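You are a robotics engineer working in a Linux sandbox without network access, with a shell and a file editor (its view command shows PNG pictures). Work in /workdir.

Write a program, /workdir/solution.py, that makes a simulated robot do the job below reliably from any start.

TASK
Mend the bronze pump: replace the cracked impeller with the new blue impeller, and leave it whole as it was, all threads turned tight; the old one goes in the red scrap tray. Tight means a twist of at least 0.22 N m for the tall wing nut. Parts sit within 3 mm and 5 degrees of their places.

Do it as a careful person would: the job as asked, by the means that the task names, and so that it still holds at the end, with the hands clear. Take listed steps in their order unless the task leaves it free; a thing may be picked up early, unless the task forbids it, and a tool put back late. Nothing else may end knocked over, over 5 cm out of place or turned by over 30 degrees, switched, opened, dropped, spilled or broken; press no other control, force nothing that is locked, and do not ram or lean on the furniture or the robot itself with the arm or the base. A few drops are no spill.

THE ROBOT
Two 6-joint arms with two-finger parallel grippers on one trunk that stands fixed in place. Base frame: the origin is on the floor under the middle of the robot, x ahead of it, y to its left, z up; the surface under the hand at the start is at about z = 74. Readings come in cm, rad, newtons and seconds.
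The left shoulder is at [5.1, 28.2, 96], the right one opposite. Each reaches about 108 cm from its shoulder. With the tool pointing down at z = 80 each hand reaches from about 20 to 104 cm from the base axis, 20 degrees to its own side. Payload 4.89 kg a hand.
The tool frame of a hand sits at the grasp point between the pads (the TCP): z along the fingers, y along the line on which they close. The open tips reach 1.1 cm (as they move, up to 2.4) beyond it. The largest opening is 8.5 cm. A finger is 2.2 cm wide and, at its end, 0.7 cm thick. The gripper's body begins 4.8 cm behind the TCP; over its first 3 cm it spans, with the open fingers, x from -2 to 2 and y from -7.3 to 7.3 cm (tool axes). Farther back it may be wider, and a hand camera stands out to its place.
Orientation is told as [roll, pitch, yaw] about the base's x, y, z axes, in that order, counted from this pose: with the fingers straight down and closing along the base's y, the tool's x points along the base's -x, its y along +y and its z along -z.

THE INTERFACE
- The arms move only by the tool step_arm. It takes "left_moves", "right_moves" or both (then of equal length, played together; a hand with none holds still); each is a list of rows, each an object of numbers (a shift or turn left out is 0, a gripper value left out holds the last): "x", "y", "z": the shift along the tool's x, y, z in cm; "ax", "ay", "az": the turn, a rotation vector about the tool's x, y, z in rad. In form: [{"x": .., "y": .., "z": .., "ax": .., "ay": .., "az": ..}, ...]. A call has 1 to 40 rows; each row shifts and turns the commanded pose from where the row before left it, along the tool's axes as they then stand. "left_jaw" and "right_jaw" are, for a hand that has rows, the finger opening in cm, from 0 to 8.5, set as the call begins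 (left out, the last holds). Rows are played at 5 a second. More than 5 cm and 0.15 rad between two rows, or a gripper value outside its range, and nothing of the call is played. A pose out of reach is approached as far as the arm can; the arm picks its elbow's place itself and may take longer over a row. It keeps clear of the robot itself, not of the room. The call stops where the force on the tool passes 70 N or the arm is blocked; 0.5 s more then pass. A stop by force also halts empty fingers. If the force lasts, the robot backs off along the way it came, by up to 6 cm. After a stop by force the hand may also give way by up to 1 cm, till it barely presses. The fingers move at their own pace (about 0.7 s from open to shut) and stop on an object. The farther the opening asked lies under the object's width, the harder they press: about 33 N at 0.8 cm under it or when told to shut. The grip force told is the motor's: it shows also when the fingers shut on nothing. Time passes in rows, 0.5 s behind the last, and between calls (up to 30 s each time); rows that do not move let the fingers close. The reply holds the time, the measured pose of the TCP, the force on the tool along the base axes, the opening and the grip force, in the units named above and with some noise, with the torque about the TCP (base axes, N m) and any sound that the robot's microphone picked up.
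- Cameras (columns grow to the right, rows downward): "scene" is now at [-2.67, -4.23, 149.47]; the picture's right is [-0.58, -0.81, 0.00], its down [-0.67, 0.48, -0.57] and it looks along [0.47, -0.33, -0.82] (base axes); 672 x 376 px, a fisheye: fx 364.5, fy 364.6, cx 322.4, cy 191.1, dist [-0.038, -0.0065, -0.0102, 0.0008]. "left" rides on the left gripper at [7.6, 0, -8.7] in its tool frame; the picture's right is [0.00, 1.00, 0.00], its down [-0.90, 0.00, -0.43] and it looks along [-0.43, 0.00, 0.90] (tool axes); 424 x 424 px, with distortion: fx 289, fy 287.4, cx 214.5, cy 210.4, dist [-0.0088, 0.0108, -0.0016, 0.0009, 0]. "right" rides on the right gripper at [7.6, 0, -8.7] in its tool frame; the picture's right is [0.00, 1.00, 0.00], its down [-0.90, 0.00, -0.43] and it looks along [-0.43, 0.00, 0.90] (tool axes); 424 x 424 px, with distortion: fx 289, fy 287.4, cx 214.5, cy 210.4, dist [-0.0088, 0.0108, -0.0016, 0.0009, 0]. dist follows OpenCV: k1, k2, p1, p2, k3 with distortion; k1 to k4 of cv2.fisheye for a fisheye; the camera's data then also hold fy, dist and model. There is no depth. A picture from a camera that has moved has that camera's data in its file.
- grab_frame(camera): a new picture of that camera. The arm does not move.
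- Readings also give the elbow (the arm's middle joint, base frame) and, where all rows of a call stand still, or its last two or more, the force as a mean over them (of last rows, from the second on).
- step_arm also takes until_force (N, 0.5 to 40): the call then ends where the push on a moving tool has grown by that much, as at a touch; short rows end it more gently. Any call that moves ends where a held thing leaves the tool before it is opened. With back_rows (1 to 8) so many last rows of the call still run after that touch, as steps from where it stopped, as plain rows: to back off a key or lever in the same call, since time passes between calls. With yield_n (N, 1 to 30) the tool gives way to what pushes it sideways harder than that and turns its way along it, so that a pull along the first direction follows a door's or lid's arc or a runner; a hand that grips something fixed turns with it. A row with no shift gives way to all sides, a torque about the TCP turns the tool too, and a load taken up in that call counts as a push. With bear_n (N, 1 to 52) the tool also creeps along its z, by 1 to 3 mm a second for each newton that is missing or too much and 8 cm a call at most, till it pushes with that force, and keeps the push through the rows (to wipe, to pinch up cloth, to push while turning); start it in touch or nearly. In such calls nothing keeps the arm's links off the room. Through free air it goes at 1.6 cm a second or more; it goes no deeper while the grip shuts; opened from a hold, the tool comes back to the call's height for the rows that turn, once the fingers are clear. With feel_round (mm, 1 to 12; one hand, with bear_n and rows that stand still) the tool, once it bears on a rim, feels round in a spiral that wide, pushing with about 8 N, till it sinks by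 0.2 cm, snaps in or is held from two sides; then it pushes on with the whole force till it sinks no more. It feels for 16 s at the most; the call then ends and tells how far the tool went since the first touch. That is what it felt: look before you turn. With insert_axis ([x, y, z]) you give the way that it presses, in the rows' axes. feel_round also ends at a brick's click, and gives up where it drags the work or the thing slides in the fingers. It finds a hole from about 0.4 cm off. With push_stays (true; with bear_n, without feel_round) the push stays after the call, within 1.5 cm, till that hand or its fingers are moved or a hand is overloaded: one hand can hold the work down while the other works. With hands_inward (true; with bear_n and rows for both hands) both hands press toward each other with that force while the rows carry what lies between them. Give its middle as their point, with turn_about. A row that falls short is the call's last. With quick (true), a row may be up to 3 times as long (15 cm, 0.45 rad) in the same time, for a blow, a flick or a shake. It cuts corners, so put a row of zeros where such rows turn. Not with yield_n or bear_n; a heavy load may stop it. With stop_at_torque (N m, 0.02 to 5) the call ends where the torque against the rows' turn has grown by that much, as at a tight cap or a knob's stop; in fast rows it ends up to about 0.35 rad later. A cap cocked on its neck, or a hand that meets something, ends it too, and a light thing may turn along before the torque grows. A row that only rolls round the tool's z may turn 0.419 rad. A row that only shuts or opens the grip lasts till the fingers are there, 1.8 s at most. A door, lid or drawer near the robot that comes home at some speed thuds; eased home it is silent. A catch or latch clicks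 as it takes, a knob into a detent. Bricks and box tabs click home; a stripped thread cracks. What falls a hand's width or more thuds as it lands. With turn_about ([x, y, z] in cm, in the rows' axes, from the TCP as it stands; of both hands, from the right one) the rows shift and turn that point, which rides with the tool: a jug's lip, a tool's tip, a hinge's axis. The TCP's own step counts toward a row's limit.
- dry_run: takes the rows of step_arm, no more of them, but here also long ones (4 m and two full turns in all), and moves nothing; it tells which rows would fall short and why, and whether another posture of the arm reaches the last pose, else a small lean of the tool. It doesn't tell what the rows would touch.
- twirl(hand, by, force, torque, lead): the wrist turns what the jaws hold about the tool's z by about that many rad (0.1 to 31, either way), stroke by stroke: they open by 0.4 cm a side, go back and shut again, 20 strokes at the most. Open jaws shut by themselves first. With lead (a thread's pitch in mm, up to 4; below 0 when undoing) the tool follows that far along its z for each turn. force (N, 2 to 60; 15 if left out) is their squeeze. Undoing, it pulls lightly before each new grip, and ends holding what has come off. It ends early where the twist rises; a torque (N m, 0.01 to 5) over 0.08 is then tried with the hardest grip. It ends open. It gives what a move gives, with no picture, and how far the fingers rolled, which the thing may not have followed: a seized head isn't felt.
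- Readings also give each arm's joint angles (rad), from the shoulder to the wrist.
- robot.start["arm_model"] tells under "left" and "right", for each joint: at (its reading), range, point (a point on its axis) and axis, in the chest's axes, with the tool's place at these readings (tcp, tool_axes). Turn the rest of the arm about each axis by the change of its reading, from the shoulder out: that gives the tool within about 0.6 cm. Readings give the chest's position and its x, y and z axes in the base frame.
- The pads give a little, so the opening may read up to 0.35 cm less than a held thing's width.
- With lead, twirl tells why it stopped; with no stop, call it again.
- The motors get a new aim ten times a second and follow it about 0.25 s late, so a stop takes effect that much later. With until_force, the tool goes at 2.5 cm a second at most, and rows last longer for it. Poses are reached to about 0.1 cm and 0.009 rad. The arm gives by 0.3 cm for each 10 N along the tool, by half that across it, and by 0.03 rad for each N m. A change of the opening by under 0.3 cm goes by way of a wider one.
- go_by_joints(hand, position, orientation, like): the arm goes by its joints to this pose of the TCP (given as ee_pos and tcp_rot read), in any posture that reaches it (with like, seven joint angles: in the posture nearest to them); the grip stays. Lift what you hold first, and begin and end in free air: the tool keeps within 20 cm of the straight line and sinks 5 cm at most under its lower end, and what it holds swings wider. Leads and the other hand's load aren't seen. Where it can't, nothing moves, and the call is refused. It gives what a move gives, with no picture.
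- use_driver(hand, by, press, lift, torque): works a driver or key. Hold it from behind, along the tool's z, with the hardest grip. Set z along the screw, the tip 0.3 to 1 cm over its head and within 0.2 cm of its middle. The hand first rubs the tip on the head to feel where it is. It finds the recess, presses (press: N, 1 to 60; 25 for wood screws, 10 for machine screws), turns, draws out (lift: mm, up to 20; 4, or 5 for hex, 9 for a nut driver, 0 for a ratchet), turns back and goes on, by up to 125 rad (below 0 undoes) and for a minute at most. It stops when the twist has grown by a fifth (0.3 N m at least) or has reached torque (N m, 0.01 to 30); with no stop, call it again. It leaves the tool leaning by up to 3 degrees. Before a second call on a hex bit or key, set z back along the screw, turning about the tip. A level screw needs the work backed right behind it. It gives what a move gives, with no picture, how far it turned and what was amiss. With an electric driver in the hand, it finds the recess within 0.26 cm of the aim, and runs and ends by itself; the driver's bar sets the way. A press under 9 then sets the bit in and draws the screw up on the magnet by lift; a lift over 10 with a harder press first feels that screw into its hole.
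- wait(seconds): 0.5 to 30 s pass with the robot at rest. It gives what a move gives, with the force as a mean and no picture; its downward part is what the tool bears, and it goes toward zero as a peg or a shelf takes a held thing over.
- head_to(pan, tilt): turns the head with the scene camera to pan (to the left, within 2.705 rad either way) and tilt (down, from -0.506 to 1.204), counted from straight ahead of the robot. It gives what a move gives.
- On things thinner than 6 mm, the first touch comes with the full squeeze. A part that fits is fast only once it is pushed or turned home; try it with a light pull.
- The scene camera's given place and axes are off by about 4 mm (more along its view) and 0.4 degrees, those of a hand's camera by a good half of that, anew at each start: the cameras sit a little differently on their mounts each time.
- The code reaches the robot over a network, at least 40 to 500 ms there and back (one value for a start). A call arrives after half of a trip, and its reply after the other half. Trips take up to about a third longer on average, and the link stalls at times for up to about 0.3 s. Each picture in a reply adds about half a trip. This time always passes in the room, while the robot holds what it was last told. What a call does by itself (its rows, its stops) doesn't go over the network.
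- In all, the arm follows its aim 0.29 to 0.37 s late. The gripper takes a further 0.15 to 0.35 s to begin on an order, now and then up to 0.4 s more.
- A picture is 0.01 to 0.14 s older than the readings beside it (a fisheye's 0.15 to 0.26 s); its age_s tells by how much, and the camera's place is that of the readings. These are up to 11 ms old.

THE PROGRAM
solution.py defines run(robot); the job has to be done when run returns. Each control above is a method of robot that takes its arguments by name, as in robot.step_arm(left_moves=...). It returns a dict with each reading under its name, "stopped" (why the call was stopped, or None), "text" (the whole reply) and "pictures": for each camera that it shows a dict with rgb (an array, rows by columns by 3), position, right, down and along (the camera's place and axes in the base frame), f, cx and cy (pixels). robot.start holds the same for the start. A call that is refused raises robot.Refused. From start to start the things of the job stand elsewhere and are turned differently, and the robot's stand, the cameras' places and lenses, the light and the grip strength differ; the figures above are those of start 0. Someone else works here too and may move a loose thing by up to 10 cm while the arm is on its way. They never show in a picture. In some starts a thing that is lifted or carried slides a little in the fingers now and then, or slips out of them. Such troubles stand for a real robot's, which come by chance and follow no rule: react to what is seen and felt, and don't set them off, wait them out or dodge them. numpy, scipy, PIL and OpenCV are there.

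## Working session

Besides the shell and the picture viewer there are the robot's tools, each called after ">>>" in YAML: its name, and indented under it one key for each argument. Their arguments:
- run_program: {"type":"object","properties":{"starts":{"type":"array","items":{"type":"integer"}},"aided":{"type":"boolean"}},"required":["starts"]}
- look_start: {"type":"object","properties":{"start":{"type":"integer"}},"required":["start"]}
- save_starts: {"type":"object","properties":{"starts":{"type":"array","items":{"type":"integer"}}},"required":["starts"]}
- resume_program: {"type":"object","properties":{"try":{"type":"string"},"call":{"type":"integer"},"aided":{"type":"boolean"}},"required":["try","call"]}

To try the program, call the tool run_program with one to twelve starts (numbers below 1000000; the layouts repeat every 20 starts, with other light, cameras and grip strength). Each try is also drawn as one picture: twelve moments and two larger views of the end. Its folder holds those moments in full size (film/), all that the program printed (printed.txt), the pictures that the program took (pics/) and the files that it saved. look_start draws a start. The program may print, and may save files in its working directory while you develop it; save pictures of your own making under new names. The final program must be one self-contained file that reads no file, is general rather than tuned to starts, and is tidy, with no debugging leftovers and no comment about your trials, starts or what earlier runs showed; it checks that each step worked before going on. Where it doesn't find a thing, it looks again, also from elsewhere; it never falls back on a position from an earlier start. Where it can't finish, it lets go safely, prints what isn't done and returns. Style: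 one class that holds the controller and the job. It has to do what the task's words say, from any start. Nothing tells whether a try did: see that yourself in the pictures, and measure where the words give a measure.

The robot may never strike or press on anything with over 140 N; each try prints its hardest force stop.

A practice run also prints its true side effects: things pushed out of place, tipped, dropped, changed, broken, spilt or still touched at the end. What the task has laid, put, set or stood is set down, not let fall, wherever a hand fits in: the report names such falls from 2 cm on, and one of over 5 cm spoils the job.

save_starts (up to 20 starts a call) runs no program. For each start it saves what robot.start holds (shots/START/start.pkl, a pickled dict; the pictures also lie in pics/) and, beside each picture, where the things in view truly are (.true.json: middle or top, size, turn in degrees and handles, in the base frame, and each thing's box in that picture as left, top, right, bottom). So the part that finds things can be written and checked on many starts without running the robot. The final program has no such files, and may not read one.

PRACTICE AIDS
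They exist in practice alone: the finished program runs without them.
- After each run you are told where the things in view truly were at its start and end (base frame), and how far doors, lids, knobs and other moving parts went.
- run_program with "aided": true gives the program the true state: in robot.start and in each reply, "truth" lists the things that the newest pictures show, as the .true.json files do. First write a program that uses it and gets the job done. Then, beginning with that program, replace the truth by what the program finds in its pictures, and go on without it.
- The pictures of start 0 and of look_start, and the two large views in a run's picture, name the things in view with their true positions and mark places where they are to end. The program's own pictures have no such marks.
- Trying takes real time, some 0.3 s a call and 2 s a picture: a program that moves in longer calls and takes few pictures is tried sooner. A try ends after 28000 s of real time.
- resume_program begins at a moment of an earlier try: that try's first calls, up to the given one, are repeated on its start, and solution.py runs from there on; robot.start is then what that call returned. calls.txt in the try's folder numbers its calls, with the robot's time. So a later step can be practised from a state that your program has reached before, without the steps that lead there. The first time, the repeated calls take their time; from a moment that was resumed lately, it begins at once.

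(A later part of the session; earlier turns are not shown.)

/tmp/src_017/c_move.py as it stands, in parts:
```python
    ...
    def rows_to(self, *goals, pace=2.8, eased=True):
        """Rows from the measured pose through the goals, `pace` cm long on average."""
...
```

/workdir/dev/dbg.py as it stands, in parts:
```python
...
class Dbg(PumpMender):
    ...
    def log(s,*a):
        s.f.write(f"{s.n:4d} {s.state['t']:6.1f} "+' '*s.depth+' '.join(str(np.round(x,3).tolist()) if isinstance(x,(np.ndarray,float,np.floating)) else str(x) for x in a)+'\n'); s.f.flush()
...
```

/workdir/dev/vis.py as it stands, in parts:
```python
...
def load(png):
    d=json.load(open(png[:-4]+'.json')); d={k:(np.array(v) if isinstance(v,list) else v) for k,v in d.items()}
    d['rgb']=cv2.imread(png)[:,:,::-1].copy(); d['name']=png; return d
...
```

```bash
cd /workdir && cat dev/dbg.py; echo -----; cat mk.sh; echo -----; cat dev/off.py; echo -----; cat dev/t9.py; echo -----; cat dev/ed.py; echo ----; cat dev/res.py; cat dev/x1.py; ls runs; ls shots | head -30
```

```text
import time, traceback, pickle, sys
NAMES={'pump':'bronze pump body','scrap tray':'red scrap tray','cover':'brass cover','leaflet':'leaflet','new impeller':'blue impeller','old impeller':'cracked impeller','first wing nut':'tall wing nut','second wing nut':'tall wing nut'}
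class Dbg(PumpMender):
    def __init__(s,robot):
        s.f=open('log.txt','w'); s.truth=[]; s.n=0; s.pic=0; s.depth=0; s.snap={}
        outer=s
        class R:
            start=robot.start; Refused=robot.Refused
            def __getattr__(self,k):
                def f(**a):
                    r=getattr(robot,k)(**a); outer.n+=1
                    if k=='grab_frame': outer.truth=r.get('truth',[]); outer.pic=outer.n
                    return r
                return f
        super().__init__(R())
    def log(s,*a):
        s.f.write(f"{s.n:4d} {s.state['t']:6.1f} "+' '*s.depth+' '.join(str(np.round(x,3).tolist()) if isinstance(x,(np.ndarray,float,np.floating)) else str(x) for x in a)+'\n'); s.f.flush()
    def play(s,rows,jaw=None,**o):
        try: return super().play(rows,jaw,**o)
        finally:
            snd=[l for l in s.state['text'].split('\n') if 'sound' in l.lower() or 'heard' in l.lower() or ('feel_round' in o and not l.startswith(('left','right','chest','head','t:')))]
            s.log('play',len(rows),jaw,o or '',s.pose(),'F',s.read('force'),'Mz',s.read('moment')[2],'w',s.opening(),'g',s.read('grasp_force'),s.state['stopped'] or '',*snd)
    def err(s,thing,at):
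        c=[t for t in s.truth if (t['name']==NAMES[thing.name] or (thing is s.old and 'impeller' in t['name'] and 'blue' not in t['name'])) and 'centre' in t]
        if not c or at is None: return ''
        mid=carry(at,np.array([0,0,{'pump':4.05,'scrap tray':1.6,'cover':.9}.get(thing.name,1.8 if 'imp' in thing.name else 1.45)]))
        t=min(c,key=lambda t:norm(mid-t['centre']))
        return f"err {np.round(mid-t['centre'],2).tolist()} yaw {np.degrees(wrap(yaw_of(at)-np.radians(t['yaw']),thing.period)):.1f} tilt {np.degrees(tilt_of(at)):.1f}/{t['tilt']} true {t['centre']} {t['yaw']}"
    def quality(s,view,thing,at,enough=0.35):
        q=super().quality(view,thing,at,enough); s.log('  q',thing.name,round(float(q),2),at[:3,3],'pic',s.pic,s.err(thing,at)); return q
    def check_hold(s,view):
        b=s.frame_of(s.held); s.log('  hold before',s.held.name,s.err(s.held,b)); r=super().check_hold(view)
        s.log('  hold after',r,s.err(s.held,s.frame_of(s.held))); return r
    def calibrate(s):
        super().calibrate(); m=s.mounts[s.hand]; s.log('mount',s.hand,m[:3,3],np.degrees(Rotation.from_matrix(m[:3,:3]).as_rotvec()),'table',s.table)
    def dump(s):
        s.snap[s.n]=pickle.loads(pickle.dumps(dict(table=s.table,hand=s.hand,mounts=s.mounts,things=[(t.frame,t.seat,t.fitted) for t in s.things])))
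        pickle.dump(s.snap,open('snap.pkl','wb'))
    def attempt(s,name,step,*a,**k):
        s.log('=====',name); s.dump()
        def st():
            try: return step()
            except RuntimeError as e: s.log('!!!!!',e); s.dump(); raise
        return super().attempt(name,st,*a,**k)
for _n in ('locate','inspect','reach_round','park','offer','unscrew','start_thread','recover','lift_off','release','spot','hunt'):
    def _w(n):
        def f(s,*a,**k):
            s.log('>',n,*[getattr(x,'name','') for x in a]); s.depth+=1
            try: r=getattr(PumpMender,n)(s,*a,**k)
            finally: s.depth-=1
            if r is not None and n not in ('offer','hunt'): s.log('<',n,r)
            return r
        return f
    setattr(Dbg,_n,_w(_n))
def run(robot):
    d=Dbg(robot)
    try: d.run()
    except Exception: d.log(traceback.format_exc()); print(traceback.format_exc()[-600:])
    print('t',d.state['t'],'calls',d.n,'cpu',round(time.process_time()))
-----
#!/bin/sh
cd /workdir
if [ "$1" = final ]; then cat src/[a-z]_*.py > solution.py; else cat src/[a-y]_*.py dev/dbg.py $@ > solution.py; fi
python3 -c "import solution" && wc -l solution.py
-----
import sys,json,pickle,time,glob,os
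sys.path.insert(0,'dev')
from mont import mont
src=''.join(open(f).read() for f in sorted(glob.glob('src/[a-y]_*.py')))
exec(compile(src,'sol','exec'))
def loadpic(png):
    d=json.load(open(png[:-4]+'.json')); d['rgb']=cv2.imread(png)[:,:,::-1].copy(); return d
def mk(start=None):
    m=PumpMender(SimpleNamespace(start=start or pickle.load(open('shots/0/start.pkl','rb')))); return m
def handview(m,png,w,mount=None,hand='left'):
    pic=loadpic(png); m.hand=hand
    if mount is not None: m.mounts[hand]=mount
    A=np.column_stack([pic['right'],pic['down'],pic['along']]); C=frame(pic['position']); C[:3,:3]=A
    N=frame((7.6,0,-8.7)); N[:3,:3]=np.column_stack([[0,1,0],[-0.9005,0,-0.4347],[-0.4347,0,0.9005]])
    T=C@inv(N); p=hand_pose(T); m.pose=lambda:p; m.opening=lambda:w
    return m.view_of(pic,hand)
def draw(m,v,items,sc=3,crop=None):
    im=cv2.resize(np.asarray(v.lens['rgb'])[:,:,::-1],None,fx=sc,fy=sc,interpolation=cv2.INTER_CUBIC); al=[]
    for th,T in items:
        P,D,_=m.edges_seen(v,th,T); uv,_=m.edge_pixels(v,T,P,D); al.append(uv)
        for u in uv: cv2.circle(im,tuple(np.round(((u+.5)*sc-.5)*16).astype(int)),14,(255,0,255),-1,cv2.LINE_AA,4)
    if crop:
        c=np.clip(np.vstack(al).mean(0),crop,v.size-crop).astype(int); im=im[(c[1]-crop)*sc:(c[1]+crop)*sc,(c[0]-crop)*sc:(c[0]+crop)*sc]
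    return im
from pic import picmap
import re
def at_call(run,call):
    snap=pickle.load(open(f'runs/{run}/snap.pkl','rb')); k=max(k for k in snap if k<=call); s=snap[k]
    if not s['mounts']: s=snap[min(k for k in snap if snap[k]['mounts'])]
    m=mk(); m.table=s['table']; m.mounts=dict(s['mounts'])
    for t,(f,se,fi) in zip(m.things,s['things']): t.frame,t.seat,t.fitted=f,se,fi
    w=8.5
    for l in open(f'runs/{run}/log.txt'):
        p=l.split()
        if p and p[0].isdigit() and int(p[0])<=call and ' play ' in l: w=float(re.search(r' w ([-\d.]+)',l).group(1))
    png=picmap(run)[0][call]
    return m,handview(m,png,w,None,png.split('_')[-1][:-4])
-----
exec(open('dev/off.py').read())
def vis(m,v,th,at):
    im=draw(m,v,[(th,at)] if at is not None else [],2); b=cv2.resize(v.blank.astype(np.uint8),None,fx=2,fy=2,interpolation=0)>0
    im[b]=im[b]*0.6+np.array([0,60,0]); return im
if __name__=='__main__':
  ims=[]
  for run,idx in (('017_start6',3),('017_start17',0),('017_start10',4),('017_start9',3)):
    c0=[int(l.split()[0]) for l in open(f'runs/{run}/log.txt') if '> hunt' in l][-1]
    calls=[c for c in sorted(picmap(run)[0]) if c>c0][:2]
    m,_=at_call(run,calls[0]); th=m.parts[idx]; near=th.frame[:2,3]; th.frame=None; th.fitted=False
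    views=[at_call(run,c)[1] for c in calls]; t0=time.time()
    for v in views: m.blank_known(v,th)
    q,at=m.search(views,th,near,14,3,True)
    print(run,calls,round(q,2),carry(at,th.shape.middle).round(2),'tilt',round(np.degrees(tilt_of(at))),round(time.time()-t0,1),'s')
    ims+=[vis(m,views[0],th,at)]
  mont(ims,'pics/m1.png',2,0.7)
-----
def sub(f,a,b):
    f='/workdir/'+f; s=open(f).read(); assert a in s,(f,a); open(f,'w').write(s.replace(a,b,1))
def block(f,a,b,new):
    f='/workdir/'+f; s=open(f).read(); i=s.index(a); j=s.index(b,i) if b else len(s); open(f,'w').write(s[:i]+new+s[j:])
A,B,C,D,E,F,G='src/a_geom.py','src/b_see.py','src/c_move.py','src/d_find.py','src/e_handle.py','src/f_job.py','dev/dbg.py'
----
# res.py run call > dev/_res.py : belief state as a literal, for resume_program
import sys,pickle,base64
snap=pickle.load(open(f'runs/{sys.argv[1]}/snap.pkl','rb'))[int(sys.argv[2])]
st=pickle.load(open('shots/0/start.pkl','rb'))
import numpy as np
L=lambda a: None if a is None else np.asarray(a).tolist()
print('SNAP=',repr(dict(table=float(snap['table']),hand=snap['hand'],mounts={k:L(v) for k,v in snap['mounts'].items()},things=[(L(f),L(s),fi) for f,s,fi in snap['things']])))
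print('''
def restore(robot):
    d=Dbg(robot); d.table=SNAP['table']; d.hand=SNAP['hand']; d.mounts={k:np.array(v) for k,v in SNAP['mounts'].items()}
    for t,(f,s,fi) in zip(d.things,SNAP['things']): t.frame,t.seat,t.fitted=(None if f is None else np.array(f)),np.array(s),fi
    if 'arm_model' not in robot.start: d.base=lambda h: np.array([6.0,42.0 if h=='left' else -42.0])
    d.n=%d; d.overview=d.look('scene')
    return d
def run(robot):
    d=restore(robot)
    try: job(d)
    except Exception: d.log(traceback.format_exc()); print(traceback.format_exc()[-600:])
    print('t',d.state['t'],'calls',d.n)
'''%int(sys.argv[2]))
def job(d):
    for nut in d.nuts: nut.frame[2,3]=d.table
    offs=iter([(0.25,0.2),(-0.25,0.2),(0.3,0.15),(-0.1,0.4)]+[(0,0)]*10)
    old=d.offer
    def offer(*a):
        g=old(*a); o=np.r_[next(offs),0,0,0,0]; d.move(d.pose()+o); return g+o
    d.offer=offer
    d.attempt('imp',partial(d.seat,d.new,SHAFT_TOP),tries=1)
    d.attempt('cov',partial(d.seat,d.cover,STUD_TOP),tries=1)
    for nut in d.nuts:
        d.attempt('start',partial(d.start_thread,nut),tries=1); d.leave_nut(); d.locate(nut)
    d.withdraw()
002_start0
003_start0
004_start0
005_start0
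006_start0
007_start0
008_start0
009_start0
010_start0
011_start1
011_start10
011_start11
011_start12
011_start2
011_start3
011_start4
011_start5
011_start6
011_start7
011_start8
011_start9
012_start2
013_start0
013_start1
013_start4
014_start0
015_start0
016_start0
017_start1
017_start10
017_start11
017_start17
017_start2
017_start3
017_start4
017_start5
017_start6
017_start7
017_start8
017_start9
0
1
10
11
12
13
14
15
16
17
18
19
2
3
4
5
6
7
8
9
```

```bash
cd /workdir && grep -rl dry_run runs/*/calls.txt | head -3; grep -rh -A3 -i "dry" runs/00[2-4]*/printed.txt | head -20; cat > /tmp/r.py <<'E'
import json,glob,numpy as np
for s in range(20):
    T=json.load(open(glob.glob(f'shots/{s}/pics/*scene.true.json')[0]))
    T=T if isinstance(T,list) else T.get('things',T)
    P={t['name']:np.array(t.get('centre',t.get('top'))[:2]) for t in T}
    out=[]
    for h,b in (('L',(6,42)),('R',(6,-42))):
        out.append(h+' '+' '.join(f"{np.linalg.norm(P[n]-b):4.0f}" if n in P else '   -' for n in ('bronze pump body','red scrap tray','blue impeller')))
    print(s,P['bronze pump body'],P.get('red scrap tray'),P.get('blue impeller'),*out)
E
python3 /tmp/r.py; for r in runs/017_*; do echo $r $(grep -c "slipped out" $r/log.txt) $(grep '!!!!!' $r/log.txt | cut -c1-90 | tr '\n' '|'); done
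```

```text
0 [61.7  4. ] [ 62.7 -23.5] [ 57.2 -11.4] L   67   87   74 R   72   60   60
1 [61.7 14. ] [ 62.7 -13.5] [50.9 -7.5] L   62   79   67 R   79   63   57
2 [66.7 14. ] [ 67.7 -13.5] [77.5 11.1] L   67   83   78 R   83   68   89
3 [71.7  9. ] [ 72.7 -18.5] [68.2 -5.8] L   74   90   78 R   83   71   72
4 [66.7  9. ] [ 67.7 -18.5] [46.7 -1.8] L   69   86   60 R   79   66   57
5 [56.7 14. ] [ 57.7 -13.5] [64.8 -1.7] L   58   76   73 R   76   59   71
6 [71.7 -1. ] [ 72.7 -28.5] [ 77.8 -16.1] L   79   97   92 R   77   68   76
7 [66.7  4. ] [ 67.7 -23.5] [55.  -4.4] L   72   90   67 R   76   64   62
8 [66.7  9. ] [ 67.7 -18.5] [55.6  0.3] L   69   86   65 R   79   66   65
9 [71.7  4. ] [ 76.  -14.6] [51.  -6.6] L   76   90   66 R   80   75   57
10 [66.7 14. ] [ 67.7 -13.5] [66.5 -1.2] L   67   83   74 R   83   68   73
11 [66.7 19. ] [55.8 -1.2] [70.6  5.4] L   65   66   74 R   86   64   80
12 [61.7  9. ] [ 66.2 -11. ] [44.9  4.9] L   65   80   54 R   76   68   61
13 [66.7 -1. ] [ 67.7 -28.5] [ 55.2 -12.8] L   74   94   74 R   73   63   57
14 [61.7 19. ] [62.7 -8.5] [50.5 16. ] L   60   76   52 R   83   66   73
15 [61.7 -1. ] [ 62.7 -28.5] [ 63.2 -15.2] L   70   90   81 R   69   58   63
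16 [71.7  4. ] [ 63.1 -17. ] [57.8 15.2] L   76   82   58 R   80   62   77
17 [76.7 14. ] [ 75.6 -10. ] [62.3  9.6] L   76   87   65 R   90   77   76
18 [71.7  4. ] [ 64.  -14.3] [ 79.3 -13.6] L   76   81   92 R   80   64   79
19 [66.7  9. ] [ 67.7 -18.5] [53.3 -4.3] L   69   86   66 R   79   66   60
runs/017_start1 0
runs/017_start10 1 212 584.9 !!!!! the second wing nut slipped out of the fingers|
runs/017_start11 0
runs/017_start17 1 163 446.0 !!!!! the cover slipped out of the fingers| 171 469.1 !!!!! the cover has fallen over| 175 475.2 !!!!! the cover has fallen over|
runs/017_start2 0
runs/017_start3 0
runs/017_start4 0
runs/017_start5 0 56 165.8 !!!!! the hand didn't get to [49.7 26.9 79.4 0. -0. 0. ]: it fell short| 77 196.1 !!!!! the hand didn't get to [56.4 9.3 90. 0. 0. 0. ]: it fell short|
runs/017_start6 1 57 184.3 !!!!! the first wing nut slipped out of the fingers| 70 227.4 !!!!! the first wing nut is no longer between the fingers| 77 241.1 !!!!! the first wing nut is no longer between the fingers|
runs/017_start7 1 150 399.3 !!!!! the new impeller slipped out of the fingers|
runs/017_start8 0
runs/017_start9 0 199 547.2 !!!!! the first wing nut doesn't take the thread|
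```

```bash
cd /workdir && cat > dev/x2.py <<'E'
def run(robot):
    d=Dbg(robot); d.hand='right'
    def dry(goal):
        moves=[dict(zip(("x","y","z","ax","ay","az"),map(float,row))) for row in d.rows_to(goal,pace=4,eased=False)][:40]
        return robot.dry_run(right_moves=moves)
    r=dry(np.array([60,-5,77,0,0.8,0.5])); print({k:(v if k!='pictures' else '') for k,v in r.items()})
    r=dry(np.array([85,25,77,0,0.9,0.5])); print({k:(v if k!='pictures' else '') for k,v in r.items()})
    for xy in ((48,-8),(58,5),(68,14),(75,-12)):
        print(xy)
        for pitch in (-1.0,-0.8,-0.55,0.55,0.8,1.0):
            out=''
            for yaw in np.arange(-4,5)*0.65:
                t=dry(np.array([*xy,77,0,pitch,yaw]))['text']; d.log(xy,pitch,yaw,t)
                out+='x' if 'short' in t.lower() and 'no row' not in t.lower() else '.'
            print('  ',pitch,out)
E
./mk.sh dev/x2.py
```

```text
1194 solution.py
```

>>> run_program:
  starts: [0]

```text
start 0: the program ran to its end; ended at 101 s after 218 calls; force stops 0; side effects: none; picture: runs/018_start0/film.png
truly, at the start (base frame, cm): blue impeller middle [57.2, -11.4, 75.8], turned 144.0 degrees; brass cover middle [61.7, 4.0, 81.5], turned -90.0 degrees; tall wing nut middle [61.7, 8.6, 82.5], turned -90.0 degrees; tall wing nut middle [61.7, -0.6, 82.5], turned -90.0 degrees; red scrap tray top [62.7, -23.5, 74.4], turned -90.0 degrees; blue towel middle [62.7, -42.8, 75.5], its own corners [[64.5, -36.0, 74.2], [67.7, -43.8, 74.1], [61.1, -51.6, 74.1], [50.4, -45.2, 74.1]], 27% lying open; leaflet middle [83.6, 9.0, 87.3], turned -92.0 degrees; bronze pump body middle [61.7, 4.0, 78.0], turned -90.0 degrees; red scrap tray middle [62.7, -23.5, 75.6], turned -90.0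 degrees; red wiper middle [69.0, -65.8, 75.5], its own corners [[63.2, -56.5, 74.1], [63.8, -65.7, 74.1], [75.8, -70.0, 74.1], [70.8, -59.1, 74.3]], 27% lying open
truly, at the end (base frame, cm): blue impeller middle [57.2, -11.4, 75.8], turned 144.0 degrees; brass cover middle [61.7, 4.0, 81.5], turned -90.0 degrees; tall wing nut middle [61.7, 8.6, 82.5], turned -90.0 degrees; tall wing nut middle [61.7, -0.6, 82.5], turned -90.0 degrees; red scrap tray top [62.7, -23.5, 74.4], turned -90.0 degrees; blue towel middle [62.7, -42.8, 75.5], its own corners [[64.5, -36.0, 74.2], [67.7, -43.8, 74.1], [61.1, -51.6, 74.1], [50.4, -45.2, 74.1]], 27% lying open; leaflet middle [83.6, 9.0, 87.3], turned -92.0 degrees; bronze pump body middle [61.7, 4.0, 78.0], turned -90.0 degrees; red scrap tray middle [62.7, -23.5, 75.6], turned -90.0 degrees; red wiper middle [69.0, -65.8, 75.5], its own corners [[63.2, -56.5, 74.1], [63.8, -65.7, 74.1], [75.8, -70.0, 74.1], [70.8, -59.1, 74.3]], 27% lying open
{'stopped': None, 'text': 'every row is in reach', 'every row is in reach': '', 'pictures': ''}
{'stopped': None, 'text': 'right hand would fall short: row 10, 11, 12, 13, 14, 15, 16, 17, 18 (row 10: joint 3 at its end (1 is at the shoulder); short by 3.0 cm and 0.052 rad; no clear posture reaches the last pose from here)', 'right hand would fall short': 'row 10, 11, 12, 13, 14, 15, 16, 17, 18 (row 10: joint 3 at its end (1 is at the shoulder); short by 3.0 cm and 0.052 rad; no clear posture reaches the last pose from here)', 'pictures': ''}
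(48, -8)
   -1.0 .........
   -0.8 .........
   -0.55 .........
   0.55 .........
   0.8 .........
   1.0 .........
(58, 5)
   -1.0 xx.......
   -0.8 xx.......
   -0.55 xx.......
   0.55 x.....x..
   0.8 x.....x..
   1.0 .....xxx.
(68, 14)
   -1.0 xxx......
   -0.8 xxx......
   -0.55 xxxx.....
   0.55 x...xxxxx
   0.8 x...xxxxx
   1.0 x...xxxxx
(75, -12)
   -1.0 xx.......
   -0.8 x........
   -0.55 .........
   0.55 .........
   0.8 ....xx...
   1.0 ....xx...
```

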